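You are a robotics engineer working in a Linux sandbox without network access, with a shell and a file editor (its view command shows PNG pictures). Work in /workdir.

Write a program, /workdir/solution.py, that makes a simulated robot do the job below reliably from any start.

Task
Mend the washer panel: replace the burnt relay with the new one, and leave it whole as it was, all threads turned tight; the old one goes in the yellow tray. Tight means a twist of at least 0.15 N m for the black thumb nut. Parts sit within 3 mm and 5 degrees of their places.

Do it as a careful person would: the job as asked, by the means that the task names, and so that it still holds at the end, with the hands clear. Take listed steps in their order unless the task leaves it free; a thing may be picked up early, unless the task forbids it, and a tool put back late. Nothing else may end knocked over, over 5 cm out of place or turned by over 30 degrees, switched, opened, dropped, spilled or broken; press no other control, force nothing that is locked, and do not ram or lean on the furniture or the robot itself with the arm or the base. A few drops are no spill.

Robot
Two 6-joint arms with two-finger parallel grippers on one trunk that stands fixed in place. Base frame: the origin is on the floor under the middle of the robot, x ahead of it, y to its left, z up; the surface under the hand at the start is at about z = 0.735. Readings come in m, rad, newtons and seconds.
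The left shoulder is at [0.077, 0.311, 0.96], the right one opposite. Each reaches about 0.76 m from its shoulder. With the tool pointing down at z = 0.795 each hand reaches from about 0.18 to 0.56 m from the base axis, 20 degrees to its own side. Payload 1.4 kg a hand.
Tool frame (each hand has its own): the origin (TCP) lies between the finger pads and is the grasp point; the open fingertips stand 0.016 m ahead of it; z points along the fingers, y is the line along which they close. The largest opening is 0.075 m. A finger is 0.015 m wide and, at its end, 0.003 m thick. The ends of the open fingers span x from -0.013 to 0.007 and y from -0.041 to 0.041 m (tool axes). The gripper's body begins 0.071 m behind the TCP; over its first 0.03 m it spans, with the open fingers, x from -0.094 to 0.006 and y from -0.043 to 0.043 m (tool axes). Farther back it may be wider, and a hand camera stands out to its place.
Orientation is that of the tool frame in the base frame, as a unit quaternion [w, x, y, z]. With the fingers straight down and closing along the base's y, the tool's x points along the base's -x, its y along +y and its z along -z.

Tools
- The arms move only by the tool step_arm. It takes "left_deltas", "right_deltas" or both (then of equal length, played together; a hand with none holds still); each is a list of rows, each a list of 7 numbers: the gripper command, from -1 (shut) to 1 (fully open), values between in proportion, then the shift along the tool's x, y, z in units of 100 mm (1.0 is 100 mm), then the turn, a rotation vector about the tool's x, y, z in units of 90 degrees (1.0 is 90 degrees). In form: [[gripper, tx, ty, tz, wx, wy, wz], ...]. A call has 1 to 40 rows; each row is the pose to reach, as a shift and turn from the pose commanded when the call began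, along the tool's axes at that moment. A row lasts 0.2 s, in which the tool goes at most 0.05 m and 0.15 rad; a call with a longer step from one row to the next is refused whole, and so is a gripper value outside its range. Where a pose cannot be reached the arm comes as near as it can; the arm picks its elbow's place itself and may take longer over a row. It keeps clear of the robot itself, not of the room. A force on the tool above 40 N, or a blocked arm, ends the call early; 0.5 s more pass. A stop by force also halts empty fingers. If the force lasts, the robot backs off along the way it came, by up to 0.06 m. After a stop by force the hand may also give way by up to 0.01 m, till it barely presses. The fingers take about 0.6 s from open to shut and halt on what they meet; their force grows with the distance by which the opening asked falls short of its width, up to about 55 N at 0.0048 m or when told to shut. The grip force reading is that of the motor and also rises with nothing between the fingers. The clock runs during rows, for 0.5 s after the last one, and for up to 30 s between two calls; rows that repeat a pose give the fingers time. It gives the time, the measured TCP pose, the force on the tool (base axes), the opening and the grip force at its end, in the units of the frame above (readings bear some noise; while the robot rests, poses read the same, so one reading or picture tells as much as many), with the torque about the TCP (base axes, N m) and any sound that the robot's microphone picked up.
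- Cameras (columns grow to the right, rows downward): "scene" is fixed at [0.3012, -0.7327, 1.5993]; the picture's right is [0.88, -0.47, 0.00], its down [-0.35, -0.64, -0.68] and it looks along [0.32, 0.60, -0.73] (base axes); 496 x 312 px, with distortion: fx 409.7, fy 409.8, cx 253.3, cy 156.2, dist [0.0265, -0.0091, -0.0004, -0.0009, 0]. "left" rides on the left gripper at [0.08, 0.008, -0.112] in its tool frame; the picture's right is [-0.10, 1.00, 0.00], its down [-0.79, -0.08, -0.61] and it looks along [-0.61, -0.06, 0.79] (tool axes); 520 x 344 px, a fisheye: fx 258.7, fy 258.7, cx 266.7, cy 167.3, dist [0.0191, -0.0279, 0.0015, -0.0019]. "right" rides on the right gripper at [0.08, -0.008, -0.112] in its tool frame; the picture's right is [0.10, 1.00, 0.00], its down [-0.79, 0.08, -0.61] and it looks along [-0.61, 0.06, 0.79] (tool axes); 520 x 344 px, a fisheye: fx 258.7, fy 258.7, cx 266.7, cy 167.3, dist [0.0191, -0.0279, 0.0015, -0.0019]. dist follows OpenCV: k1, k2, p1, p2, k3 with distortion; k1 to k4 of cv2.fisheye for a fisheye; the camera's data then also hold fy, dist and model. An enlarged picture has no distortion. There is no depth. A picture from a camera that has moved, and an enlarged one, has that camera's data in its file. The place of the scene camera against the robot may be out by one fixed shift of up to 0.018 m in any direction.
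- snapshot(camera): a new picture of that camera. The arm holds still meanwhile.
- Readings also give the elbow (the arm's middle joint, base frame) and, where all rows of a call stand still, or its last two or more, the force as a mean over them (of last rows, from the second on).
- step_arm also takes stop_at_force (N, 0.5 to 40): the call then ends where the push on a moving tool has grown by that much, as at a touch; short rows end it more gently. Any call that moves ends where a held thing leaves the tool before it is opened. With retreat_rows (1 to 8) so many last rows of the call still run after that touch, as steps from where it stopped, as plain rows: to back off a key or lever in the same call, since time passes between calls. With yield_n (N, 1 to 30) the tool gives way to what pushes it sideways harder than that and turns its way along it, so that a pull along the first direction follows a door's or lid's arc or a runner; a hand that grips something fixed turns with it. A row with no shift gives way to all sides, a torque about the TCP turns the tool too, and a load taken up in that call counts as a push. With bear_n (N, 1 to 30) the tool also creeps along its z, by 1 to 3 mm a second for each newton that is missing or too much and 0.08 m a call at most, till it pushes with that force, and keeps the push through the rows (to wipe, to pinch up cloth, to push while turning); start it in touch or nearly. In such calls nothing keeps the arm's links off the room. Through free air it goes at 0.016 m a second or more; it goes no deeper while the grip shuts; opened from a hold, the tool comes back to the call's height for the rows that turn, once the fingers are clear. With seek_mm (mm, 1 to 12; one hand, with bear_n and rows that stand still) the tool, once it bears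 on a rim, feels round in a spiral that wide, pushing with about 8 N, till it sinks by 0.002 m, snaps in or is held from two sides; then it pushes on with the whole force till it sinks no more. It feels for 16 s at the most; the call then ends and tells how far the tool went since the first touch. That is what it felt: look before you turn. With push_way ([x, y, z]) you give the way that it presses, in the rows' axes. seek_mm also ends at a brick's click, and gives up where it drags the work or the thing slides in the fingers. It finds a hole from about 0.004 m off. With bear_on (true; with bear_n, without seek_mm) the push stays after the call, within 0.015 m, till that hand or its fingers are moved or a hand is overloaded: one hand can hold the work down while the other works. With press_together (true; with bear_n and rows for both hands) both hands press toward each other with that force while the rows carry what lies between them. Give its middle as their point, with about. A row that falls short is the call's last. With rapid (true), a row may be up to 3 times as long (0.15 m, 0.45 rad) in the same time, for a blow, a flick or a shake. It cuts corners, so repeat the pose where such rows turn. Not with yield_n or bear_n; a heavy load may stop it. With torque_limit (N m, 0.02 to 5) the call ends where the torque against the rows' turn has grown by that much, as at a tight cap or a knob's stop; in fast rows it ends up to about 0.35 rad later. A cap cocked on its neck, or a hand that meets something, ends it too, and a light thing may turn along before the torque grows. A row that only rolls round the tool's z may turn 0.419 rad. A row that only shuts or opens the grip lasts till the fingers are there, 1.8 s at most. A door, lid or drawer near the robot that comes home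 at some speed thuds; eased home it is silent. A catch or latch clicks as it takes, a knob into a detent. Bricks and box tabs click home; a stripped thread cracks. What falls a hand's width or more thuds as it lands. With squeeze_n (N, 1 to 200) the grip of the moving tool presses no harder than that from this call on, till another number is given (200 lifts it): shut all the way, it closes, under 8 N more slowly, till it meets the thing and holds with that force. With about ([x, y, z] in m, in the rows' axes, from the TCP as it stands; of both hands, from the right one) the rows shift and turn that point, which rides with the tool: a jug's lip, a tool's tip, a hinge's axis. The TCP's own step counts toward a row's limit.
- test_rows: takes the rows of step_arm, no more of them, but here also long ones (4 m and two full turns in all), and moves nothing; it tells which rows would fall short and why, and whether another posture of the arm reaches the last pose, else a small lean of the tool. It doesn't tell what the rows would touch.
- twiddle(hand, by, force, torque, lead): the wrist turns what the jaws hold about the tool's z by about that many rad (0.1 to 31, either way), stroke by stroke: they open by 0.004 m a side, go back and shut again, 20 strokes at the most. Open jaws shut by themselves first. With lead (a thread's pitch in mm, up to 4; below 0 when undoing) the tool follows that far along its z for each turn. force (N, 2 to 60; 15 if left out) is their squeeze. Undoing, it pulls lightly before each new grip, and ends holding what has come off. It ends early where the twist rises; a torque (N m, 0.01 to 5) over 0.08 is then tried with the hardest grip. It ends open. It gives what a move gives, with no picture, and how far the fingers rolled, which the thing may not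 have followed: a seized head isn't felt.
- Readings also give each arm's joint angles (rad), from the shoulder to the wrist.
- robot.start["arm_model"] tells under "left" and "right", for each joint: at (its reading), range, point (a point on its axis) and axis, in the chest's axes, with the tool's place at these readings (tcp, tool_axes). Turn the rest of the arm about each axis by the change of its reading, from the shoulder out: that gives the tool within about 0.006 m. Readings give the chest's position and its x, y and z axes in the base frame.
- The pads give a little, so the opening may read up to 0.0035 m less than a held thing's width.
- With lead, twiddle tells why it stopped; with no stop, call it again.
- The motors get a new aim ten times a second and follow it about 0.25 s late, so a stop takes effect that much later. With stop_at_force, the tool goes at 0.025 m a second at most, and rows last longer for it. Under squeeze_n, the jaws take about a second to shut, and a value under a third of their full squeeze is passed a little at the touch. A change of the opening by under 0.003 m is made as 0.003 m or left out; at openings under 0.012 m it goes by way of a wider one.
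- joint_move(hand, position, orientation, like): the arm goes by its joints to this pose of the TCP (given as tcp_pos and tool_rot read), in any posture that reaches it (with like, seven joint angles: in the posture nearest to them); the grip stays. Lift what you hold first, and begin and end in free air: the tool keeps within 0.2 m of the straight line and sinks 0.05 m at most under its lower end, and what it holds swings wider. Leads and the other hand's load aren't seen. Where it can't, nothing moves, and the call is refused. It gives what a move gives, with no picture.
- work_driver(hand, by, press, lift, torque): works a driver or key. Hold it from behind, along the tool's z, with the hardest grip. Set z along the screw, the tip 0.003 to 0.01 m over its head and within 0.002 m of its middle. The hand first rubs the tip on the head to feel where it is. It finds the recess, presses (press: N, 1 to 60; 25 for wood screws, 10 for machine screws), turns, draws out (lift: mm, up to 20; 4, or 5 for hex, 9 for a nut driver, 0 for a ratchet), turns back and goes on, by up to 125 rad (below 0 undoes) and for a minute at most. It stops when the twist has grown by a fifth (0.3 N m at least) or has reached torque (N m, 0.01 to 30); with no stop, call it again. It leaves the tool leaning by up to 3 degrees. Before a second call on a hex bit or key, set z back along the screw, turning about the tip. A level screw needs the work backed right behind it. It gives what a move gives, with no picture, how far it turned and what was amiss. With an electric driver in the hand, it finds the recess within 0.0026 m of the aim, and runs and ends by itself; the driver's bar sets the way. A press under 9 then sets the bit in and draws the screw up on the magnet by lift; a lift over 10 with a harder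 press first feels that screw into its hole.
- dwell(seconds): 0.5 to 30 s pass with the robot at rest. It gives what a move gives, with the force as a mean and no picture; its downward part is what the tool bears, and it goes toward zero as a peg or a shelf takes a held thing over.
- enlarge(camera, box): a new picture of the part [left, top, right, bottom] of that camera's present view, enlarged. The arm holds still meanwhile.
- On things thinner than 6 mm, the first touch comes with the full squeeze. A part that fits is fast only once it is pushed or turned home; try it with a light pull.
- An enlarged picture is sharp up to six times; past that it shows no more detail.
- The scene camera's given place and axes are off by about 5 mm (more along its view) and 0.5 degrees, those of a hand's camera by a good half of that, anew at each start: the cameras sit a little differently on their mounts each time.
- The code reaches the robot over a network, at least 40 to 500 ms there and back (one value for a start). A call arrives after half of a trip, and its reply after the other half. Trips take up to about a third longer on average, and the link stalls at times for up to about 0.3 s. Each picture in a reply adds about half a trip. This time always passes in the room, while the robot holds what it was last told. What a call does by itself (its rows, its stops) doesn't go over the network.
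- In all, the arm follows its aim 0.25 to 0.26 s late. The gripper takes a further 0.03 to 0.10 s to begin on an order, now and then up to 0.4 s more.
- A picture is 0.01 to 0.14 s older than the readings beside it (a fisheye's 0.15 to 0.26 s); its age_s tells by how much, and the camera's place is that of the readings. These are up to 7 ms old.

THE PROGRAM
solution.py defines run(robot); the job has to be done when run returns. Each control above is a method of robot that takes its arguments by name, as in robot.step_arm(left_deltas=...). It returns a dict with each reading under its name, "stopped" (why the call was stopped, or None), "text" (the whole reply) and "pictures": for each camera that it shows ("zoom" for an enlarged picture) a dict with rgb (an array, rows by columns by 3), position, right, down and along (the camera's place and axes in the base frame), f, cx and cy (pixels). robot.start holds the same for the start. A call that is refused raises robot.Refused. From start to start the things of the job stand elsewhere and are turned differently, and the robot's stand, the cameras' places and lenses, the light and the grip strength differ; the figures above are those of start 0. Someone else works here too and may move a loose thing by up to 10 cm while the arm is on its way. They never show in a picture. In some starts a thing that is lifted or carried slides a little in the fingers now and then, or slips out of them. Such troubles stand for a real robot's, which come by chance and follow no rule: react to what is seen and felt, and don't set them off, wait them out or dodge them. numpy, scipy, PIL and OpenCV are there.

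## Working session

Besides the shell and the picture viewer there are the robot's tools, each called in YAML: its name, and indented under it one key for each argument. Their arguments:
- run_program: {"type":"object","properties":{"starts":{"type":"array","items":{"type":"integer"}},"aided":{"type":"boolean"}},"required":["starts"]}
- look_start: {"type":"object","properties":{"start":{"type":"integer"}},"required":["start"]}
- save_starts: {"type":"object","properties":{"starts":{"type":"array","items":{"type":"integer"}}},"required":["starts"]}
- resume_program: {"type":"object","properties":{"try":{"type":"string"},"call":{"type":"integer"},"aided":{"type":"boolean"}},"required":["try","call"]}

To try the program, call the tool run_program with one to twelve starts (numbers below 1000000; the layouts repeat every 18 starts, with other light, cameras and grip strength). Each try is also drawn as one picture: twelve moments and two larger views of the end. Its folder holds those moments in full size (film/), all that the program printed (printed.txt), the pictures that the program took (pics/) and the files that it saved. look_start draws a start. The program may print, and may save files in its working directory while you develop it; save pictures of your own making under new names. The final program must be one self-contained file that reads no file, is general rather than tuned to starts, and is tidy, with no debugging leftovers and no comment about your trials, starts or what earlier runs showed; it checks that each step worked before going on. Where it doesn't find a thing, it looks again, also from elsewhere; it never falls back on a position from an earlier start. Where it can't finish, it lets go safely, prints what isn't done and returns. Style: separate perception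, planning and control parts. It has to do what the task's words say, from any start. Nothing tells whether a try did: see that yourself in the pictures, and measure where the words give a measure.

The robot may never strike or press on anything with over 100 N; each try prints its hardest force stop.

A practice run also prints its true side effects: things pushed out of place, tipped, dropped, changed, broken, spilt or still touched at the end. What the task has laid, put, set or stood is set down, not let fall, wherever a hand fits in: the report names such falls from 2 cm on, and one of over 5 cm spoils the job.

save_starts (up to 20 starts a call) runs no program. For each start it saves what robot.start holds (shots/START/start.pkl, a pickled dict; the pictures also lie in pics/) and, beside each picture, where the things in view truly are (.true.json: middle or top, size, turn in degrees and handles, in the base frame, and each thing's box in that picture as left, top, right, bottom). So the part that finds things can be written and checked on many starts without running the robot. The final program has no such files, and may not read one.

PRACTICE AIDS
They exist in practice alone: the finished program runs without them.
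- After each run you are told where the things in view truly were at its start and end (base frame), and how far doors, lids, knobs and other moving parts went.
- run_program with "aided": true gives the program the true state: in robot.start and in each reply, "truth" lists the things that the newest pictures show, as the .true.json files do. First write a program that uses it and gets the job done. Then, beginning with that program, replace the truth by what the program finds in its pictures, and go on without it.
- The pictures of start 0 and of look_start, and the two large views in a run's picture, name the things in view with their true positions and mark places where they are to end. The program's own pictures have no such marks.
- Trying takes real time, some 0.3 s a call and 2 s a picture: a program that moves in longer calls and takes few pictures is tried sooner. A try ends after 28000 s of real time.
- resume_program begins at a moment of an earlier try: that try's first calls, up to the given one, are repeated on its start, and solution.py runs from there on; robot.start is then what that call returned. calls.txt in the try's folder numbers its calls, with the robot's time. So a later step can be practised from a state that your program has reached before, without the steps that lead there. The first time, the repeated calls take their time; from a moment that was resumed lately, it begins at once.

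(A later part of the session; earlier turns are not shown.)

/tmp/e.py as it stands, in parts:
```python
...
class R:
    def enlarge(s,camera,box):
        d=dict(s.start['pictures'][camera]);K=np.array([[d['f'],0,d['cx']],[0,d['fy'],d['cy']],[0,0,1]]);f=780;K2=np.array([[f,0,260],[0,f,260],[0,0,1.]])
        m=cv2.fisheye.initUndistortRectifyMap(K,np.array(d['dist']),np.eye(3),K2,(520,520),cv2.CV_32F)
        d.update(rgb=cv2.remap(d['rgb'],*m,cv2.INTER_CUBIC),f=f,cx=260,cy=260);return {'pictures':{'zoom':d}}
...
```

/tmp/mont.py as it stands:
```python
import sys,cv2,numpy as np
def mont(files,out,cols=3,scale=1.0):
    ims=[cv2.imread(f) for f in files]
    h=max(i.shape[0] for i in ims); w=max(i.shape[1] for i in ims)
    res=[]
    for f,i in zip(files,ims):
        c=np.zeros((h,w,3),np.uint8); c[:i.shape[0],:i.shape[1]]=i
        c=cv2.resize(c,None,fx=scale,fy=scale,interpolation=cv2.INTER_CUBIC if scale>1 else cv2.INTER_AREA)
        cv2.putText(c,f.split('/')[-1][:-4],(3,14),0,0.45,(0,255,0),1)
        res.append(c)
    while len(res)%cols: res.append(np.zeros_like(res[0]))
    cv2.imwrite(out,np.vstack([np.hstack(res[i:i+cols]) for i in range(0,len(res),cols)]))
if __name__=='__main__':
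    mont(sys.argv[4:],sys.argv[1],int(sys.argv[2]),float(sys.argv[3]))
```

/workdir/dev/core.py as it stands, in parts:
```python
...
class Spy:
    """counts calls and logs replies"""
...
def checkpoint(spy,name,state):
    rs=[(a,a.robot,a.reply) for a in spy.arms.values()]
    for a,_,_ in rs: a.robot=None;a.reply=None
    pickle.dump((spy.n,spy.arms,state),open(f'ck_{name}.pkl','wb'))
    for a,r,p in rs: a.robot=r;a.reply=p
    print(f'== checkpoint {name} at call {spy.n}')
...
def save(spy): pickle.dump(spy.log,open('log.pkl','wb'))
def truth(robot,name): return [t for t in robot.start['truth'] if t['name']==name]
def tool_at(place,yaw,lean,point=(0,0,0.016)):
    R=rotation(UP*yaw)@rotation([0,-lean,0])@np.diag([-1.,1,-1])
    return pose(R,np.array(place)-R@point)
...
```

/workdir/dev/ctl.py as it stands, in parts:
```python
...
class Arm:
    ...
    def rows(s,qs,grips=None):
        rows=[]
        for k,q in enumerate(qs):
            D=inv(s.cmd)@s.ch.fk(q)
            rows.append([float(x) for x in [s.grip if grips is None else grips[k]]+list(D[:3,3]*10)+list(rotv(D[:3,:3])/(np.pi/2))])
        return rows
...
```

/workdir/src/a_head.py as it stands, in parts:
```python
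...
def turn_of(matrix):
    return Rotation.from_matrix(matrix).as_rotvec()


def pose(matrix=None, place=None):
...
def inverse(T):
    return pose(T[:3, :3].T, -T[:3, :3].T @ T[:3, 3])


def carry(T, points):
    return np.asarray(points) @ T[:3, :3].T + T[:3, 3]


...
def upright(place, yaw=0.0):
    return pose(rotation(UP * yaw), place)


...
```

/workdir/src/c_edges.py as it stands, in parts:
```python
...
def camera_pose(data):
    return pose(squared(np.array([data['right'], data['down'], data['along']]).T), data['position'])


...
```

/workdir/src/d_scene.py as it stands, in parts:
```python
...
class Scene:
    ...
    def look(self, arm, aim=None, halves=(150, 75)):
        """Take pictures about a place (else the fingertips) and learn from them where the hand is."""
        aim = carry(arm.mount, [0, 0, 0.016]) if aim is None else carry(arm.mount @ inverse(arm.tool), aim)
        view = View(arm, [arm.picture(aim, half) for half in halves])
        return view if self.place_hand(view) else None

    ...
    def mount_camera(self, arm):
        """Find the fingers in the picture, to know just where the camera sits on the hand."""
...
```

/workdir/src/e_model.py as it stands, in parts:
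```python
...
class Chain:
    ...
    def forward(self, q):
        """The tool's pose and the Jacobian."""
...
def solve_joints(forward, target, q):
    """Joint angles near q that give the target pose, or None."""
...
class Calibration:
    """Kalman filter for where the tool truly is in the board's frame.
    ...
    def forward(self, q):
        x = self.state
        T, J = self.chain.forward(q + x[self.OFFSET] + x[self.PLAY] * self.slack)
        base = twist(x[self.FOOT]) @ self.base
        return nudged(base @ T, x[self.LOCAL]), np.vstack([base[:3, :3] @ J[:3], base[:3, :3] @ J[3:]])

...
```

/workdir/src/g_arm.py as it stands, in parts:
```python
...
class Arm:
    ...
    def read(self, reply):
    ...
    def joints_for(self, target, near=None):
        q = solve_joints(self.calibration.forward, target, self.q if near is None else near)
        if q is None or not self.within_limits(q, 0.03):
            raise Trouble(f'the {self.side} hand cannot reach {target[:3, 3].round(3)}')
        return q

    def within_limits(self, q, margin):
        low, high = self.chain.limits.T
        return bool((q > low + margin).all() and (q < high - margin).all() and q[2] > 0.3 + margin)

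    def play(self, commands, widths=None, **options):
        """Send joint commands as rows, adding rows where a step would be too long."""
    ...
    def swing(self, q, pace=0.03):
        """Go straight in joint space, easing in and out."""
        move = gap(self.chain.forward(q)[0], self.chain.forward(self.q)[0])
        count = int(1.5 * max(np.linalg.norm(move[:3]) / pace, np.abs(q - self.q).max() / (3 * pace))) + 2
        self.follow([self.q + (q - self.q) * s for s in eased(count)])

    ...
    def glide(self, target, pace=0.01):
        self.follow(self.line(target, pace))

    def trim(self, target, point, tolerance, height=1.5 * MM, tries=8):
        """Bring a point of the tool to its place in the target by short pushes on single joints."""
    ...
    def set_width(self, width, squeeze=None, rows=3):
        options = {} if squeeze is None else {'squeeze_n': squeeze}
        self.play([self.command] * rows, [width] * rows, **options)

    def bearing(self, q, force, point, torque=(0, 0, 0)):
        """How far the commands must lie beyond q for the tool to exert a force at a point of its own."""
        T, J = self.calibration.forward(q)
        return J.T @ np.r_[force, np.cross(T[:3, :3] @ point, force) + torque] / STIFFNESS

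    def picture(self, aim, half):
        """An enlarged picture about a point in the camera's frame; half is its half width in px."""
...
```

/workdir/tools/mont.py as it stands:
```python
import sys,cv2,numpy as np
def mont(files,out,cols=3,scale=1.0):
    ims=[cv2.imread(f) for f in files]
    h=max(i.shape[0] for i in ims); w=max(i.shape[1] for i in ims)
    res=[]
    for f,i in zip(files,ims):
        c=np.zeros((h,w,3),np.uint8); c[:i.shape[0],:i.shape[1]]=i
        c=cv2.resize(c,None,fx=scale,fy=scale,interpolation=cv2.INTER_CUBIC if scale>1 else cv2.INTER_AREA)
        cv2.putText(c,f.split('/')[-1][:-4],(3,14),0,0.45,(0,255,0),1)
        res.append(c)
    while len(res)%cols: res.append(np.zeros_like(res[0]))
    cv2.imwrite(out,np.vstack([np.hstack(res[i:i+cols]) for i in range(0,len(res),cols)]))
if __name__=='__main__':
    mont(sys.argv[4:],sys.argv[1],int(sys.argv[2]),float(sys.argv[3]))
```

View /workdir/start0/pics/000_scene.png

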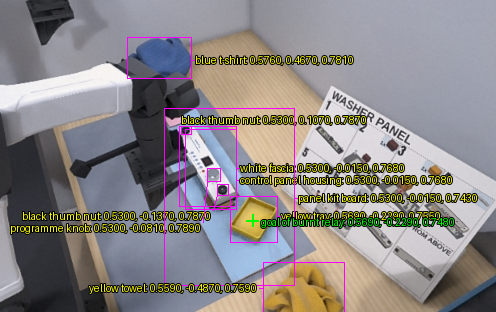

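```bash
cd /workdir; ls shots/9 shots/9/pics; cat shots/9/pics/*scene.true.json | head -c 3000; ls runs/006_start9 pics; python -c "
import pickle
s=pickle.load(open('shots/9/start.pkl','rb'))
print(s.keys()); print(s['arm_model']); print({k:v for k,v in s['pictures']['left'].items() if k!='rgb'})
"
```

```text
shots/9:
pics
start.pkl

shots/9/pics:
000_left.json
000_left.png
000_left.true.json
000_right.json
000_right.png
000_right.true.json
000_scene.json
000_scene.png
000_scene.true.json
{"time_s": 0.0, "things": [{"name": "white fascia", "centre": [0.48, -0.015, 0.768], "size": [0.27, 0.058, 0.024], "yaw": -90.0, "tilt": 0, "foot_top_z": [0.756, 0.78], "box": [236, 128, 273, 195]}, {"name": "new relay", "centre": [0.43, 0.197, 0.752], "size": [0.021, 0.016, 0.017], "yaw": -21.0, "tilt": 0, "foot_top_z": [0.744, 0.761]}, {"name": "black thumb nut", "centre": [0.48, 0.107, 0.787], "size": [0.025, 0.025, 0.014], "yaw": -90.0, "tilt": 0, "foot_top_z": [0.78, 0.794], "box": [230, 128, 237, 134]}, {"name": "black thumb nut", "centre": [0.48, -0.137, 0.787], "size": [0.025, 0.025, 0.014], "yaw": -90.0, "tilt": 0, "foot_top_z": [0.78, 0.794], "box": [259, 179, 267, 187]}, {"name": "programme knob", "centre": [0.48, -0.081, 0.789], "size": [0.032, 0.032, 0.018], "yaw": -90.0, "tilt": 0, "foot_top_z": [0.78, 0.798], "box": [251, 165, 261, 176]}, {"name": "scrap", "top": [0.48, -0.27, 0.748], "size": [0.094, 0.074], "yaw": -90.0}, {"name": "yellow tray", "centre": [0.48, -0.27, 0.755], "size": [0.1, 0.08, 0.022], "yaw": -90.0, "tilt": 0, "foot_top_z": [0.744, 0.766], "box": [263, 203, 300, 241]}, {"name": "control panel housing", "centre": [0.48, -0.015, 0.768], "size": [0.27, 0.058, 0.048], "yaw": -90.0, "tilt": 0, "foot_top_z": [0.744, 0.792], "box": [233, 130, 273, 196]}, {"name":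 "panel kit board", "centre": [0.48, -0.015, 0.743], "size": [0.67, 0.16, 0.017], "yaw": -90.0, "tilt": 0, "foot_top_z": [0.735, 0.752], "box": [203, 118, 316, 256]}, {"name": "blue t-shirt", "centre": [0.526, 0.467, 0.781], "corners": [[0.431, 0.547, 0.74], [0.409, 0.421, 0.745], [0.612, 0.379, 0.803], [0.628, 0.562, 0.75]], "top_z": 0.876, "own_corners": [[0.569, 0.565, 0.737], [0.55, 0.533, 0.736], [0.486, 0.564, 0.766], [0.5, 0.563, 0.739]], "lies_open": 0.12, "neck": [0.505, 0.408, 0.814], "box": [181, 46, 239, 93]}, {"name": "yellow towel", "centre": [0.509, -0.487, 0.759], "corners": [[0.549, -0.372, 0.742], [0.439, -0.42, 0.749], [0.492, -0.63, 0.753], [0.541, -0.637, 0.748]], "top_z": 0.811, "own_corners": [[0.527, -0.403, 0.738], [0.583, -0.493, 0.74], [0.541, -0.637, 0.748], [0.532, -0.422, 0.775]], "lies_open": 0.24, "box": [291, 242, 356, 314]}]}pics:

runs/006_start9:
calls.txt
film
film.png
log.pkl
pics
printed.txt
solution.py
dict_keys(['stopped', 'text', 'time_s', 'left_tcp_pos', 'left_tool_rot', 'left_ft_force', 'left_torque', 'left_opening', 'left_finger_force', 'left_joint angles', 'left_elbow', 'right_tcp_pos', 'right_tool_rot', 'right_ft_force', 'right_torque', 'right_opening', 'right_finger_force', 'right_joint angles', 'right_elbow', 'chest position', 'chest axes', 'pictures', 'arm_model'])
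{'left': {'at': [-0.54681, 0.09076, 0.00017, 1.65911, 1.39818, 1.58441, -0.53756], 'range': [[-2.58309, 3.01942], [-1.53589, 2.05949], [0.0, 0.0], [0.03491, 3.05433], [-1.53589, 1.53589], [0.03491, 3.10669], [-2.05949, 2.05949]], 'point': [[0.06, 0.3, -0.0409], [0.0771, 0.3104, 0.0], [0.0771, 0.3104, 0.0], [0.0975, 0.3228, 0.2629], [0.3126, 0.4538, 0.2783], [0.3459, 0.4741, 0.2041], [0.3117, 0.4538, 0.169]], 'axis': [[0.0, 0.0, -1.0], [-0.52, 0.8541, 0.0], [0.0, 0.0, 0.0], [-0.52, 0.8541, 0.0], [-0.52, 0.8541, 0.0], [0.8541, 0.52, -0.0065], [0.0126, -0.0083, 0.9999]], 'slides': [False, False, False, False, False, False, False], 'tcp': [0.2661, 0.4545, 0.0386], 'tool_axes': [[-0.9999, -0.0093, 0.0126], [-0.0092, 0.9999, 0.0084], [-0.0126, 0.0083, -0.9999]]}, 'right': {'at': [0.4955, 0.18535, 0.0, 1.69803, 1.2514, 1.5783, 0.48328], 'range': [[-2.58309, 3.01942], [-1.53589, 2.05949], [0.0, 0.0], [0.03491, 3.05433], [-1.53589, 1.53589], [0.03491, 3.10669], [-2.05949, 2.05949]], 'point': [[0.06, -0.3, -0.0409], [0.0776, -0.2905, 0.0], [0.0776, -0.2905, 0.0], [0.1204, -0.2673, 0.2595], [0.3417, -0.1477, 0.2412], [0.3769, -0.1287, 0.1675], [0.3425, -0.1476, 0.1319]], 'axis': [[0.0, 0.0, 1.0], [-0.4755, 0.8797, 0.0], [0.0, 0.0, 0.0], [-0.4755, 0.8797, 0.0], [-0.4755, 0.8797, 0.0], [-0.8797, -0.4754, -0.0068], [0.0095, -0.0033, -1.0]], 'slides': [False, False, False, False, False, False, False], 'tcp': [0.2998, -0.1486, 0.0005], 'tool_axes': [[-0.9999, -0.0121, -0.0095], [-0.0121, 0.9999, -0.0034], [0.0095, -0.0033, -1.0]]}}
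{'position': array([0.1867, 0.4605, 1.111 ]), 'right': array([0.0882, 0.9961, 0.0075]), 'down': array([ 0.7963, -0.075 ,  0.6003]), 'along': array([ 0.5985, -0.047 , -0.7997]), 'f': 258.7, 'cx': 266.7, 'cy': 167.3, 'fy': 258.7, 'dist': array([ 0.0191, -0.0279,  0.0015, -0.0019]), 'model': 'fisheye', 'age_s': 0.225}
```

```bash
cd /workdir; cat > solution.py <<'EOF'
exec(open('/workdir/dev/core.py').read())
def run(robot):
  spy=Spy(robot)
  try:
    c=truth(robot,'control panel housing')[0]['centre']
    base=inverse(upright([c[0],c[1],0.735]))
    arms={s:Arm(spy,s) for s in('left','right')};spy.arms=arms
    sc=Scene()
    for a in arms.values():
        a.calibration=Calibration(a.chain,base,a.q)
        sc.mount_camera(a)
    a=arms['right'];b=arms['left']
    def radial(arm,p):
        d=np.array(p)-carry(base,arm.chain.points[0]);return np.arctan2(d[1],d[0])
    K=np.array([0,-0.066,0.05]);yaw=radial(a,K)
    for h,dx in((0.12,-0.02),(0.06,0)):
        a.swing(a.joints_for(tool_at(K+[dx,0,h],yaw,15*DEG)))
        sc.look(a)
    a.set_width(0.05)
    T=tool_at(K+[0,0,0.022],yaw,15*DEG)
    a.glide(T);print('miss',gap(T,a.tool)*1000);sc.look(a)
    print(a.trim(T,np.array([0,0,.016]),0.0005));print('miss',gap(T,a.tool)*1000);sc.look(a)
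    K2=np.array([0,-0.122,0.07])
    b.swing(b.joints_for(tool_at([-0.03,0.1,0.16],radial(b,[0,0.1,0]),15*DEG)));sc.look(b)
    b.swing(b.joints_for(tool_at([0,0.1,0.10],radial(b,[0,0.1,0]),15*DEG)));sc.look(b)
    b.swing(b.joints_for(tool_at([-0.05,0.15,0.16],radial(b,[0,0.1,0]),15*DEG)));sc.look(b)
    T=tool_at(K+[0,0,0.001],yaw,15*DEG)
    a.glide(T);print('miss',gap(T,a.tool)*1000)
    print(a.trim(T,np.array([0,0,.016]),0.0005));print('miss',gap(T,a.tool)*1000);sc.look(a)
    checkpoint(spy,'knob',sc)
    a.set_width(0,40,rows=5);print('open',a.opening,a.reply['right_finger_force'],a.force)
    sc.look(a)
    q0=a.q.copy();t0=a.tool
    for F in(2,4,6,8,10,13,16,19,22,25):
        cmd=q0+a.bearing(q0,np.array([0,0,F]),np.array([0,0,.01]))
        a.play([cmd]*3)
        print(F,'moved',(gap(a.tool,t0)*1000).round(1),'force',a.force,'open',a.opening,'err',((a.command-a.q)*1000).round(1))
        a.picture(carry(a.mount,[0,0,0.016]),100)
        if gap(a.tool,t0)[2]>0.015: break
    spy.snapshot(camera='left')
  finally: save(spy)
EOF
```

```text
(no output)
```

run_program:
  starts: [9]
  aided: true

```text
start 9: the program crashed; ended at 40 s after 30 calls; force stops 0; side effects: none; picture: runs/008_start9/film.png
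truly, at the start (base frame, m): white fascia middle [0.48, -0.015, 0.768], turned -90.0 degrees; new relay middle [0.43, 0.197, 0.752], turned -21.0 degrees; black thumb nut middle [0.48, 0.107, 0.787], turned -90.0 degrees; black thumb nut middle [0.48, -0.137, 0.787], turned -90.0 degrees; programme knob middle [0.48, -0.081, 0.789], turned -90.0 degrees; scrap top [0.48, -0.27, 0.748], turned -90.0 degrees; yellow tray middle [0.48, -0.27, 0.755], turned -90.0 degrees; control panel housing middle [0.48, -0.015, 0.768], turned -90.0 degrees; panel kit board middle [0.48, -0.015, 0.743], turned -90.0 degrees; blue t-shirt middle [0.526, 0.467, 0.781], its own corners (two of the hem, then the upper outer ends) [[0.569, 0.565, 0.737], [0.55, 0.533, 0.736], [0.486, 0.564, 0.766], [0.5, 0.563, 0.739]], the middle of its top edge [0.505, 0.408, 0.814], 12% lying open; yellow towel middle [0.509, -0.487, 0.759], its own corners [[0.527, -0.403, 0.738], [0.583, -0.493, 0.74], [0.541, -0.637, 0.748], [0.532, -0.422, 0.775]], 24% lying open
truly, at the end (base frame, m): white fascia middle [0.48, -0.015, 0.768], turned -90.0 degrees; new relay middle [0.43, 0.197, 0.752], turned -21.0 degrees; black thumb nut middle [0.48, 0.107, 0.787], turned -90.0 degrees; black thumb nut middle [0.48, -0.137, 0.787], turned -90.0 degrees; programme knob middle [0.48, -0.081, 0.789], turned -90.0 degrees; scrap top [0.48, -0.27, 0.748], turned -90.0 degrees; control panel housing middle [0.48, -0.015, 0.768], turned -90.0 degrees; panel kit board middle [0.48, -0.015, 0.743], turned -90.0 degrees; yellow tray middle [0.48, -0.27, 0.755], turned -90.0 degrees; control panel leaflet middle [0.764, -0.275, 0.868], turned -87.0 degrees; blue t-shirt middle [0.526, 0.467, 0.781], its own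 corners (two of the hem, then the upper outer ends) [[0.569, 0.565, 0.737], [0.55, 0.533, 0.736], [0.486, 0.564, 0.766], [0.5, 0.563, 0.739]], the middle of its top edge [0.505, 0.408, 0.814], 12% lying open; yellow towel middle [0.509, -0.487, 0.759], its own corners [[0.527, -0.403, 0.738], [0.583, -0.493, 0.74], [0.541, -0.637, 0.748], [0.532, -0.422, 0.775]], 24% lying open
   mount left 155 0.66 [ 5.35  0.4  -6.15 -0.65 -0.02  3.74]
   mount right 222 0.91 [ 2.37 -0.18 -0.83 -0.28 -0.03  0.85]
   look right n=627 share=0.97 surprise [ -1.2  -4.7  -1.6 -30.3  20.1 -45.8] [0.4  0.32 0.27 2.   2.77 0.82]
   look right n=731 share=0.96 surprise [ 0.8 -0.   0.   0.2  2.  -0.7] [0.15 0.16 0.16 1.6  1.77 0.68]
miss [ 1.7576  1.0962  2.212   7.0057 -9.5995 -0.8787]
   look right n=764 share=0.91 surprise [ 0.3 -0.8  0.1 -0.3 -0.2  0.7] [0.06 0.1  0.14 1.58 1.13 0.75]
True
miss [ 0.1002  0.3394  0.9956  0.6847 -2.4812 -2.7619]
   look right n=792 share=0.92 surprise [-0.2 -0.5 -0.5 -0.7  1.5 -0.4] [0.06 0.09 0.13 1.48 1.07 0.72]
   look left n=612 share=0.93 surprise [  1.    2.8  -0.8  73.3   2.7 -84.7] [0.38 0.36 0.24 2.37 2.73 0.94]
   look left n=640 share=0.83 surprise [ 1.   1.6 -0.3  0.9 -4.3  0.9] [0.15 0.15 0.16 1.6  1.85 0.78]
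   look left n=824 share=0.89 surprise [-0.5  0.1 -0.4  3.2  1.9  0.3] [0.32 0.31 0.28 1.92 2.19 0.83]
miss [ 1.183   1.3054  0.2886  3.6463 -5.5753 -1.4394]
True
miss [-0.1295 -0.2072  0.0775 -4.3819 -1.1963 -3.5651]
   look right n=736 share=0.88 surprise [ 0.   0.1 -0.1 -1.3  1.4 -0.4] [0.05 0.09 0.14 1.86 1.11 0.78]
Traceback (most recent call last):
  File "solution.py", line 30, in run
    checkpoint(spy,'knob',sc)
    ~~~~~~~~~~^^^^^^^^^^^^^^^
  File "<string>", line 23, in checkpoint
_pickle.PicklingError: Can't pickle <class '<run_path>.Arm'>: import of module '<run_path>' failed
```

```bash
cd /workdir; sed -i "1s#.*#import sys;sys.path.insert(0,'/workdir/dev')\nfrom core import *#" solution.py; head -3 solution.py
```

```text
import sys;sys.path.insert(0,'/workdir/dev')
from core import *
def run(robot):
```

run_program:
  starts: [9]
  aided: true

```text
start 9: the program ran to its end; ended at 54 s after 47 calls; force stops 0; side effects: cp knob is still touched; picture: runs/009_start9/film.png
truly, at the start (base frame, m): white fascia middle [0.48, -0.015, 0.768], turned -90.0 degrees; new relay middle [0.43, 0.197, 0.752], turned -21.0 degrees; black thumb nut middle [0.48, 0.107, 0.787], turned -90.0 degrees; black thumb nut middle [0.48, -0.137, 0.787], turned -90.0 degrees; programme knob middle [0.48, -0.081, 0.789], turned -90.0 degrees; scrap top [0.48, -0.27, 0.748], turned -90.0 degrees; yellow tray middle [0.48, -0.27, 0.755], turned -90.0 degrees; control panel housing middle [0.48, -0.015, 0.768], turned -90.0 degrees; panel kit board middle [0.48, -0.015, 0.743], turned -90.0 degrees; blue t-shirt middle [0.526, 0.467, 0.781], its own corners (two of the hem, then the upper outer ends) [[0.569, 0.565, 0.737], [0.55, 0.533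, 0.736], [0.486, 0.564, 0.766], [0.5, 0.563, 0.739]], the middle of its top edge [0.505, 0.408, 0.814], 12% lying open; yellow towel middle [0.509, -0.487, 0.759], its own corners [[0.527, -0.403, 0.738], [0.583, -0.493, 0.74], [0.541, -0.637, 0.748], [0.532, -0.422, 0.775]], 24% lying open
truly, at the end (base frame, m): white fascia middle [0.484, -0.014, 0.78], turned -89.0 degrees; new relay middle [0.43, 0.197, 0.752], turned -21.0 degrees; black thumb nut middle [0.484, 0.109, 0.79], turned -89.0 degrees; black thumb nut middle [0.488, -0.134, 0.808], turned -89.0 degrees; programme knob middle [0.487, -0.078, 0.806], turned -89.0 degrees; scrap top [0.48, -0.27, 0.748], turned -90.0 degrees; control panel housing middle [0.484, -0.014, 0.78], turned -89.0 degrees; panel kit board middle [0.48, -0.015, 0.743], turned -90.0 degrees; yellow tray middle [0.48, -0.27, 0.755], turned -90.0 degrees; control panel leaflet middle [0.764, -0.275, 0.868], turned -87.0 degrees; blue t-shirt middle [0.526, 0.467, 0.781], its own corners (two of the hem, then the upper outer ends) [[0.569, 0.565, 0.737], [0.55, 0.533, 0.736], [0.486, 0.564, 0.766], [0.5, 0.563, 0.739]], the middle of its top edge [0.505, 0.408, 0.814], 12% lying open; yellow towel middle [0.509, -0.487, 0.759], its own corners [[0.527, -0.403, 0.738], [0.583, -0.493, 0.74], [0.541, -0.637, 0.748], [0.532, -0.422, 0.775]], 24% lying open
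   mount left 155 0.66 [ 5.35  0.4  -6.15 -0.65 -0.02  3.74]
   mount right 223 0.92 [ 2.37 -0.18 -0.83 -0.28 -0.03  0.86]
   look right n=625 share=0.96 surprise [ -1.2  -5.1  -1.6 -30.5  20.3 -44.4] [0.4  0.32 0.27 2.   2.77 0.81]
   look right n=729 share=0.96 surprise [ 0.6  0.3 -0.1  1.6  1.6 -1.4] [0.15 0.17 0.16 1.68 1.81 0.68]
miss [ 2.2315  0.9858  1.4545  5.0318 -9.0007 -2.1271]
   look right n=791 share=0.91 surprise [-0.   0.   0.3 -0.7 -0.   1. ] [0.06 0.09 0.14 1.39 1.08 0.7 ]
True
miss [ 0.1191 -0.3165  0.8466  1.4499  0.4269 -3.415 ]
   look right n=800 share=0.92 surprise [ 0.2 -0.1 -0.2  0.4 -0.1 -0.5] [0.06 0.09 0.13 1.36 1.03 0.68]
   look left n=611 share=0.93 surprise [  1.2   3.3  -1.   73.8   2.9 -83.6] [0.38 0.35 0.24 2.34 2.71 0.94]
   look left n=666 share=0.84 surprise [ 1.   1.   0.2  0.6 -3.1 -1.4] [0.14 0.14 0.16 1.59 1.8  0.79]
   look left n=833 share=0.90 surprise [-0.5 -0.  -0.5  3.1  0.4  0.2] [0.33 0.31 0.28 1.91 2.2  0.83]
miss [ 1.2367  0.2615  0.6996  0.6458 -0.7001 -1.6837]
True
miss [ 0.4224  0.0396  0.2337 -0.2215  2.4192 -1.3685]
   look right n=732 share=0.89 surprise [ 0.1 -0.1  0.1  0.6  1.5 -2. ] [0.05 0.08 0.14 1.86 1.15 0.79]
== checkpoint knob at call 29
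open 0.031 36.6 [-1.61 -0.7  -0.18]
   look right n=725 share=0.89 surprise [ 0.  -0.1  0.  -0.3  0.2  0. ] [0.05 0.06 0.12 1.53 1.15 0.74]
2 moved [ 0.1  0.1  0.4  0.9 -0.4  0. ] force [-2.52 -1.03 -1.5 ] open 0.031 err [  0.6 -10.   -6.7  -4.4   0.8   0.1]
4 moved [ 0.5  0.1  0.6  0.7 -1.8 -0.2] force [-0.78 -0.5  -2.88] open 0.031 err [  0.5 -21.3 -11.9  -8.9  -0.2   0. ]
6 moved [ 0.8  0.4  1.4  1.5 -3.5  0.1] force [ 0.97  1.29 -4.  ] open 0.031 err [ -0.4 -31.  -17.2 -14.   -0.2   0. ]
8 moved [ 1.   0.5  1.8  2.  -4.4  0.1] force [ 1.9   0.99 -5.81] open 0.031 err [ -0.6 -41.6 -23.1 -18.4  -0.1   0. ]
10 moved [ 1.6  0.5  2.7  0.9 -5.7 -0.3] force [-3.25 -1.01 -7.29] open 0.031 err [ -0.7 -52.5 -25.7 -26.3  -2.    0. ]
13 moved [  3.    1.1   6.7   4.2 -12.3  -0.6] force [-0.77  0.21 -8.23] open 0.031 err [  0.4 -62.4 -31.6 -36.3  -2.1   0. ]
16 moved [  8.    3.1  18.4  13.9 -39.8  -1.3] force [-0.93 -0.3  -7.84] open 0.031 err [ -0.8 -56.8 -34.9 -42.9  -6.    0. ]
   [47] snapshot: None {'taken': ''}
```

```bash
cd /workdir; ls runs/009_start9/pics | tail -20; python tools/mont.py /tmp/m.png 3 1 $(ls runs/009_start9/pics/*zoom*.png | sed -n '1,2p;17,18p;27p') $(ls runs/009_start9/pics/*left.png | tail -1)
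```

```text
037_zoom.json
037_zoom.png
038_zoom.json
038_zoom.png
041_zoom.json
041_zoom.png
043_zoom.json
043_zoom.png
045_zoom.json
045_zoom.png
048_zoom.json
048_zoom.png
050_zoom.json
050_zoom.png
052_zoom.json
052_zoom.png
055_zoom.json
055_zoom.png
056_left.json
056_left.png
```

View /tmp/m.png

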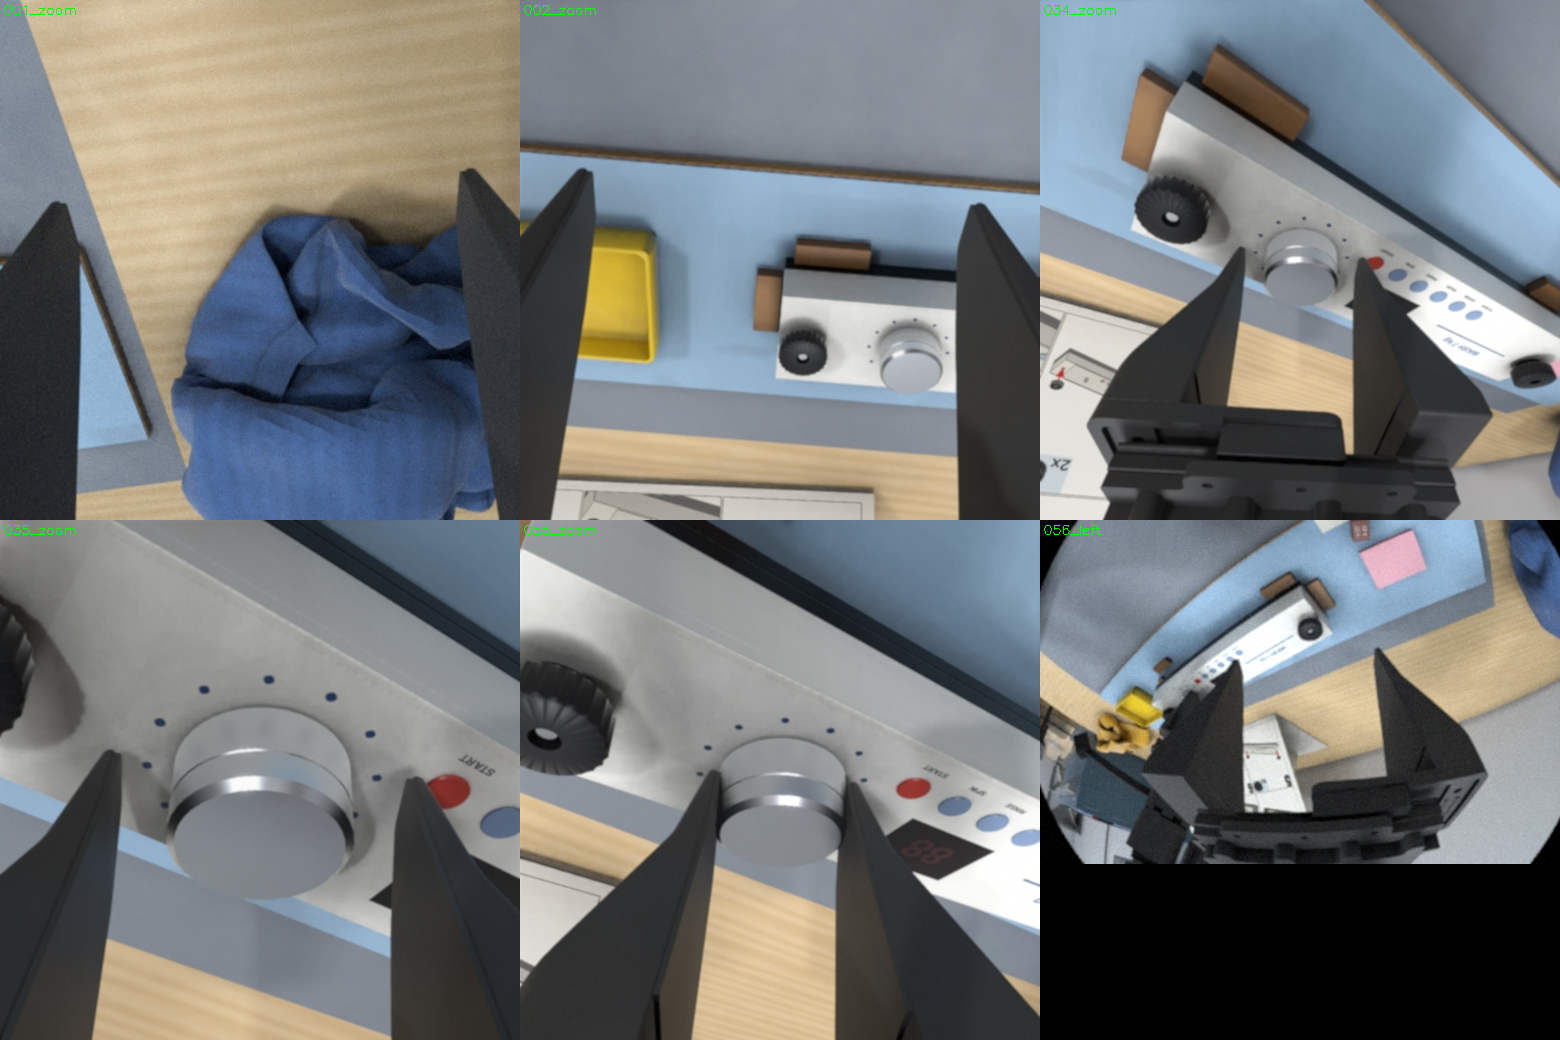

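```bash
cd /workdir; ls runs/009_start9/film; python -c "
import cv2
print(cv2.imread('runs/009_start9/film.png').shape)"; cat runs/009_start9/calls.txt | tail -22 | cut -c1-150
```

```text
00_0s.png
01_8s.png
02_13s.png
03_19s.png
04_25s.png
05_32s.png
06_32s.png
07_37s.png
08_43s.png
09_48s.png
10_54s.png
11_54s.png
(1000, 1280, 3)
26 35.6 s step_arm
27 37.4 s step_arm
28 37.7 s enlarge
29 38.1 s enlarge
30 40.7 s step_arm
31 40.9 s enlarge
32 41.4 s enlarge
33 43.0 s step_arm
34 43.2 s enlarge
35 44.7 s step_arm
36 45.0 s enlarge
37 46.5 s step_arm
38 46.7 s enlarge
39 48.2 s step_arm
40 48.5 s enlarge
41 50.0 s step_arm
42 50.2 s enlarge
43 51.8 s step_arm
44 52.0 s enlarge
45 53.6 s step_arm
46 53.8 s enlarge
47 54.2 s snapshot
```

View /workdir/runs/009_start9/film.png

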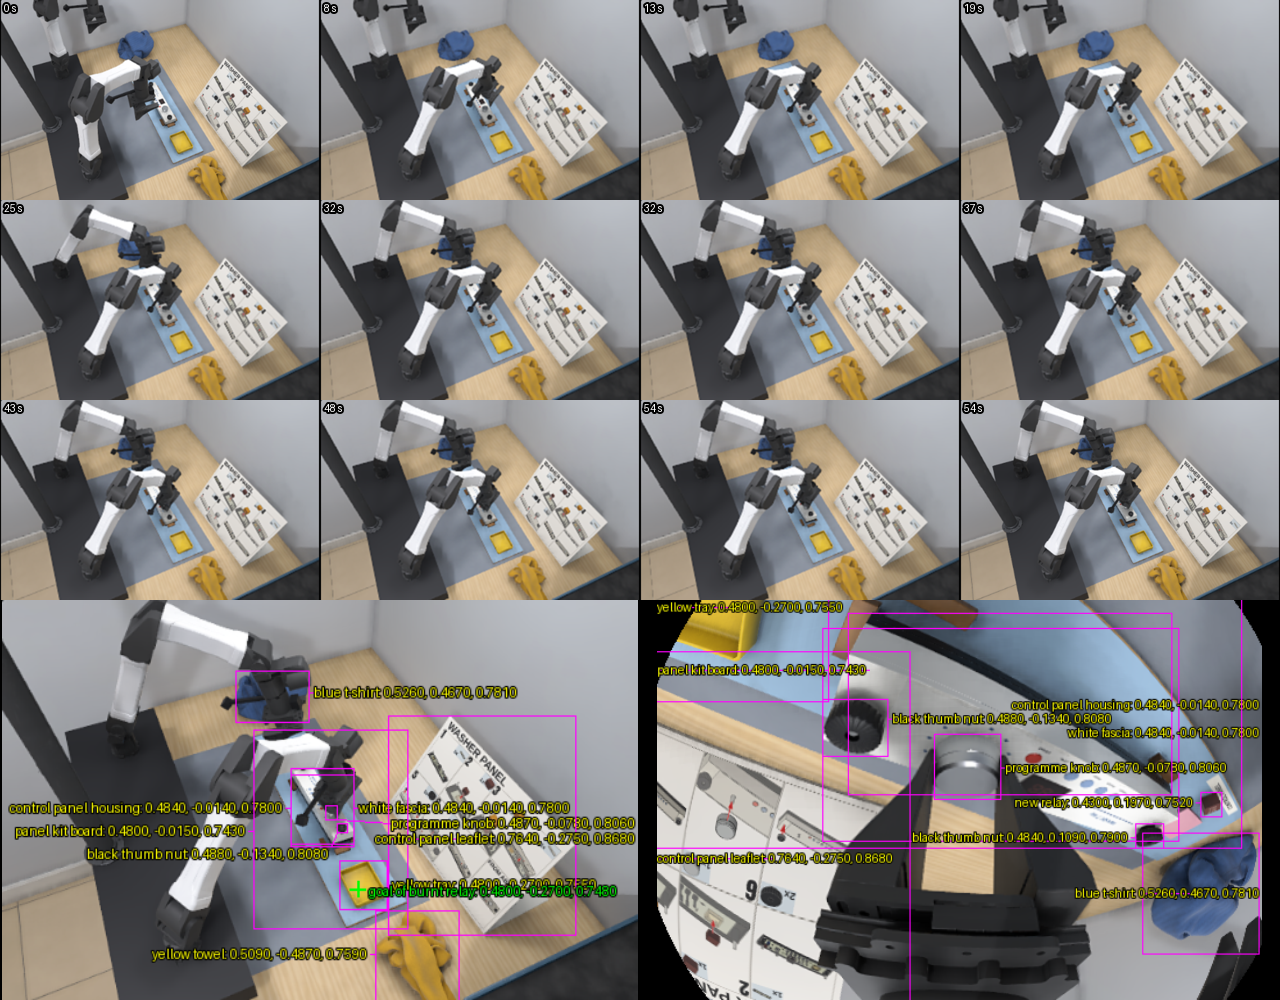

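```bash
cd /workdir; cat dev/vis.py | head -32; cat > solution.py <<'EOF'
import sys;sys.path.insert(0,'/workdir/dev')
from core import *
def run(robot):
  spy=Spy(robot)
  try:
    arms={s:Arm(spy,s) for s in('left','right')};spy.arms=arms
    for a in arms.values():
        a.calibration=Calibration(a.chain,np.eye(4),a.q)
    a=arms['right'];b=arms['left']
    sc=robot.start['pictures']['scene'];C=camera_pose(sc)
    p=np.array([0.50,-0.18,1.0]);d=p-[0.1,0,0]-C[:3,3];d/=np.linalg.norm(d)
    z=np.array([1.,0.1,-0.1]);z-=d*(d@z);z/=np.linalg.norm(z)
    out=[]
    for name,R in(('y',np.c_[np.cross(d,z),d,z]),('x',np.c_[d,np.cross(z,d),z])):
        if R[2,0]>0: R=R*[-1,-1,1]
        a.swing(a.joints_for(pose(R,p)))
        for w in(0.075,0.0):
            a.set_width(w)
            c=carry(inverse(C)@a.tool,[-0.02,0,-0.11]);u=c[:2]/c[2]*sc['f']+[sc['cx'],sc['cy']]
            r=spy.enlarge(camera='scene',box=[int(u[0]-110),int(max(0,u[1]-80)),int(u[0]+110),int(u[1]+80)])
            out.append((name,w,r['pictures']['zoom'],a.tool))
    pickle.dump(out,open('hand.pkl','wb'))
    # clearance probing
    a.swing(a.joints_for(tool_at([0.42,-0.08,0.90],0,10*DEG)))
    for ya,yb in((0,0),(0.4,-0.4),(-0.4,0.4)):
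        a.swing(a.joints_for(tool_at([0.42,-0.08,0.90],ya,10*DEG)))
        b.swing(b.joints_for(tool_at([0.42,0.22,0.90],yb,10*DEG)))
        o=inverse(b.chain.forward(b.command)[0]);rows=[]
        for y in np.arange(0.21,-0.08,-0.01):
            row=o@tool_at([0.42,y,0.90],yb,10*DEG)
            rows.append([-1.,*map(float,row[:3,3]*10),*map(float,turn_of(row[:3,:3])/(np.pi/2))])
        r=robot.test_rows(left_deltas=rows);print(ya,yb,r['text'][:900])
  finally: save(spy)
EOF
```

```text
import cv2,pickle,numpy as np
from kin import *
np.set_printoptions(precision=4,suppress=True,linewidth=170)
def campose(p):
    u,_,vt=np.linalg.svd(np.array([p['right'],p['down'],p['along']]).T)
    return pose(u@vt,p['position'])
def Kmat(p): return np.array([[p['f'],0,p['cx']],[0,p['f'],p['cy']],[0,0,1]])
def project(p,C,X):
    Y=(np.asarray(X,float)-C[:3,3])@C[:3,:3]
    return Y[...,:2]/Y[...,2:]*p['f']+[p['cx'],p['cy']]
def pnp(p,X,uv):
    ok,rv,tv=cv2.solvePnP(np.array(X,float),np.array(uv,float),Kmat(p),None,flags=cv2.SOLVEPNP_SQPNP)
    rv,tv=cv2.solvePnPRefineLM(np.array(X,float),np.array(uv,float),Kmat(p),None,rv,tv)
    return inv(pose(rotm(rv.ravel()),tv.ravel()))
def ortho(p,C,z,xr,yr,ppm=4,grid=10):
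    """top view in mm: picture right = -y, up = +x"""
    ys=np.arange(yr[1],yr[0],-1/ppm);xs=np.arange(xr[1],xr[0],-1/ppm)
    Y,X=np.meshgrid(ys,xs)
    uv=project(p,C,np.stack([X,Y,np.full_like(X,z)],-1)/1000).astype(np.float32)
    im=cv2.remap(np.ascontiguousarray(p['rgb'][...,::-1]),uv[...,0],uv[...,1],cv2.INTER_CUBIC)
    if grid:
        ov=im.copy()
        for y in range(int(np.ceil(yr[0]/grid))*grid,int(yr[1])+1,grid):
            c=int(round((yr[1]-y)*ppm));cv2.line(ov,(c,0),(c,im.shape[0]),(0,255,0),1)
        for x in range(int(np.ceil(xr[0]/grid))*grid,int(xr[1])+1,grid):
            c=int(round((xr[1]-x)*ppm));cv2.line(ov,(0,c),(im.shape[1],c),(0,255,0),1)
        im=cv2.addWeighted(im,0.75,ov,0.25,0)
        for y in range(int(np.ceil(yr[0]/grid))*grid,int(yr[1])+1,grid):
            cv2.putText(im,str(y),(int(round((yr[1]-y)*ppm))+1,10),0,0.35,(0,0,255),1)
        for x in range(int(np.ceil(xr[0]/grid))*grid,int(xr[1])+1,grid):
            cv2.putText(im,str(x),(0,int(round((xr[1]-x)*ppm))-1),0,0.35,(0,0,255),1)
    return im
```

run_program:
  starts: [9]

```text
start 9: the program crashed; ended at 0 s after 0 calls; force stops 0; side effects: none; picture: runs/010_start9/film.png
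truly, at the start (base frame, m): white fascia middle [0.48, -0.015, 0.768], turned -90.0 degrees; new relay middle [0.43, 0.197, 0.752], turned -21.0 degrees; black thumb nut middle [0.48, 0.107, 0.787], turned -90.0 degrees; black thumb nut middle [0.48, -0.137, 0.787], turned -90.0 degrees; programme knob middle [0.48, -0.081, 0.789], turned -90.0 degrees; scrap top [0.48, -0.27, 0.748], turned -90.0 degrees; yellow tray middle [0.48, -0.27, 0.755], turned -90.0 degrees; control panel housing middle [0.48, -0.015, 0.768], turned -90.0 degrees; panel kit board middle [0.48, -0.015, 0.743], turned -90.0 degrees; blue t-shirt middle [0.526, 0.467, 0.781], its own corners (two of the hem, then the upper outer ends) [[0.569, 0.565, 0.737], [0.55, 0.533, 0.736], [0.486, 0.564, 0.766], [0.5, 0.563, 0.739]], the middle of its top edge [0.505, 0.408, 0.814], 12% lying open; yellow towel middle [0.509, -0.487, 0.759], its own corners [[0.527, -0.403, 0.738], [0.583, -0.493, 0.74], [0.541, -0.637, 0.748], [0.532, -0.422, 0.775]], 24% lying open
truly, at the end (base frame, m): white fascia middle [0.48, -0.015, 0.768], turned -90.0 degrees; new relay middle [0.43, 0.197, 0.752], turned -21.0 degrees; black thumb nut middle [0.48, 0.107, 0.787], turned -90.0 degrees; black thumb nut middle [0.48, -0.137, 0.787], turned -90.0 degrees; programme knob middle [0.48, -0.081, 0.789], turned -90.0 degrees; scrap top [0.48, -0.27, 0.748], turned -90.0 degrees; yellow tray middle [0.48, -0.27, 0.755], turned -90.0 degrees; control panel housing middle [0.48, -0.015, 0.768], turned -90.0 degrees; panel kit board middle [0.48, -0.015, 0.743], turned -90.0 degrees; blue t-shirt middle [0.526, 0.467, 0.781], its own corners (two of the hem, then the upper outer ends) [[0.569, 0.565, 0.737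], [0.55, 0.533, 0.736], [0.486, 0.564, 0.766], [0.5, 0.563, 0.739]], the middle of its top edge [0.505, 0.408, 0.814], 12% lying open; yellow towel middle [0.509, -0.487, 0.759], its own corners [[0.527, -0.403, 0.738], [0.583, -0.493, 0.74], [0.541, -0.637, 0.748], [0.532, -0.422, 0.775]], 24% lying open
Traceback (most recent call last):
  File "solution.py", line 16, in run
    a.swing(a.joints_for(pose(R,p)))
            ~~~~~~~~~~~~^^^^^^^^^^^
  File "/workdir/src/g_arm.py", line 42, in joints_for
    raise Trouble(f'the {self.side} hand cannot reach {target[:3, 3].round(3)}')
core.Trouble: the right hand cannot reach [ 0.5  -0.18  1.  ]
```

```bash
cd /workdir; cat > /tmp/t.py <<'EOF'
import sys;sys.path.insert(0,'/workdir/dev')
from core import *
class R: start=pickle.load(open('shots/9/start.pkl','rb'))
a=Arm(R,'right');a.calibration=Calibration(a.chain,np.eye(4),a.q)
sc=R.start['pictures']['scene'];C=camera_pose(sc);print(C)
for p in([.55,-.15,.95],[.58,-.1,0.98],[.5,-.1,.95]):
  p=np.array(p);d=p-[0.1,0,0]-C[:3,3];d/=np.linalg.norm(d)
  for z in([1,0,-.5],[1,.3,-.3]):
    z=np.array(z,float);z-=d*(d@z);z/=np.linalg.norm(z)
    for name,Rm in(('y',np.c_[np.cross(d,z),d,z]),('x',np.c_[d,np.cross(z,d),z])):
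        if Rm[2,0]>0: Rm=Rm*[-1,-1,1]
        q=solve_joints(a.calibration.forward,pose(Rm,p),[.4,.3,1.8,0,1.57,0]);print(p,z,name,q,q is not None and a.within_limits(q,.03))
EOF
python /tmp/t.py
```

```text
[[ 0.9109 -0.3202  0.2602  0.1414]
 [-0.4126 -0.707   0.5744 -0.8214]
 [ 0.     -0.6305 -0.7762  1.8871]
 [ 0.      0.      0.      1.    ]]
[ 0.55 -0.15  0.95] [ 0.9151 -0.4031  0.0125] y [ 0.6162  0.6982  1.96   -1.1119  2.602  -0.9243] True
[ 0.55 -0.15  0.95] [ 0.9151 -0.4031  0.0125] x [ 0.5326  0.5479  2.2092 -1.2078  2.5184  0.65  ] True
[ 0.55 -0.15  0.95] [ 0.9629 -0.0848  0.2563] y [ 0.5505  0.8187  2.1552 -1.7222  2.1847 -1.1363] False
[ 0.55 -0.15  0.95] [ 0.9629 -0.0848  0.2563] x [ 0.4128  0.7194  2.3272 -1.7694  2.0534  0.4831] False
[ 0.58 -0.1   0.98] [ 0.9014 -0.433  -0.0079] y [ 0.6653  0.7701  1.6198 -0.8015  2.684  -0.8343] True
[ 0.58 -0.1   0.98] [ 0.9014 -0.433  -0.0079] x [ 0.6021  0.5946  1.9203 -0.9285  2.6207  0.7343] True
[ 0.58 -0.1   0.98] [ 0.9583 -0.1296  0.2546] y [ 0.6213  0.833   1.8836 -1.493   2.2961 -1.1254] True
[ 0.58 -0.1   0.98] [ 0.9583 -0.1296  0.2546] x [ 0.5113  0.7134  2.0971 -1.5583  2.1921  0.4914] False
[ 0.5  -0.1   0.95] [ 0.9244 -0.3796 -0.0371] y [ 0.7756  0.6226  2.0043 -0.9624  2.7346 -0.8001] True
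[ 0.5  -0.1   0.95] [ 0.9244 -0.3796 -0.0371] x [ 0.7081  0.4612  2.2673 -1.0765  2.6673  0.7569] True
[ 0.5  -0.1   0.95] [ 0.9751 -0.0813  0.2065] y [ 0.7349  0.7567  2.2215 -1.7069  2.3663 -1.1299] False
[ 0.5  -0.1   0.95] [ 0.9751 -0.0813  0.2065] x [ 0.6096  0.6489  2.4245 -1.7703  2.2459  0.4882] False
```

```bash
cd /workdir; sed -i 's/p=np.array(\[0.50,-0.18,1.0\])/p=np.array([0.55,-0.15,0.95])/; s/z=np.array(\[1.,0.1,-0.1\])/z=np.array([1.,0,-0.5])/; s/a.swing(a.joints_for(pose(R,p)))/a.swing(a.joints_for(pose(R,p),[.4,.3,1.8,0,1.57,0]))/; s/a.swing(a.joints_for(tool_at(\[0.42,-0.08,0.90\],0,10\*DEG)))/a.swing(a.joints_for(tool_at([0.42,-0.08,0.90],0,10*DEG),a.chain.rest))/; s/u\[0\]-110/u[0]-80/; s/u\[0\]+110/u[0]+80/; s/u\[1\]-80/u[1]-50/; s/u\[1\]+80/u[1]+50/' solution.py
```

```text
(no output)
```

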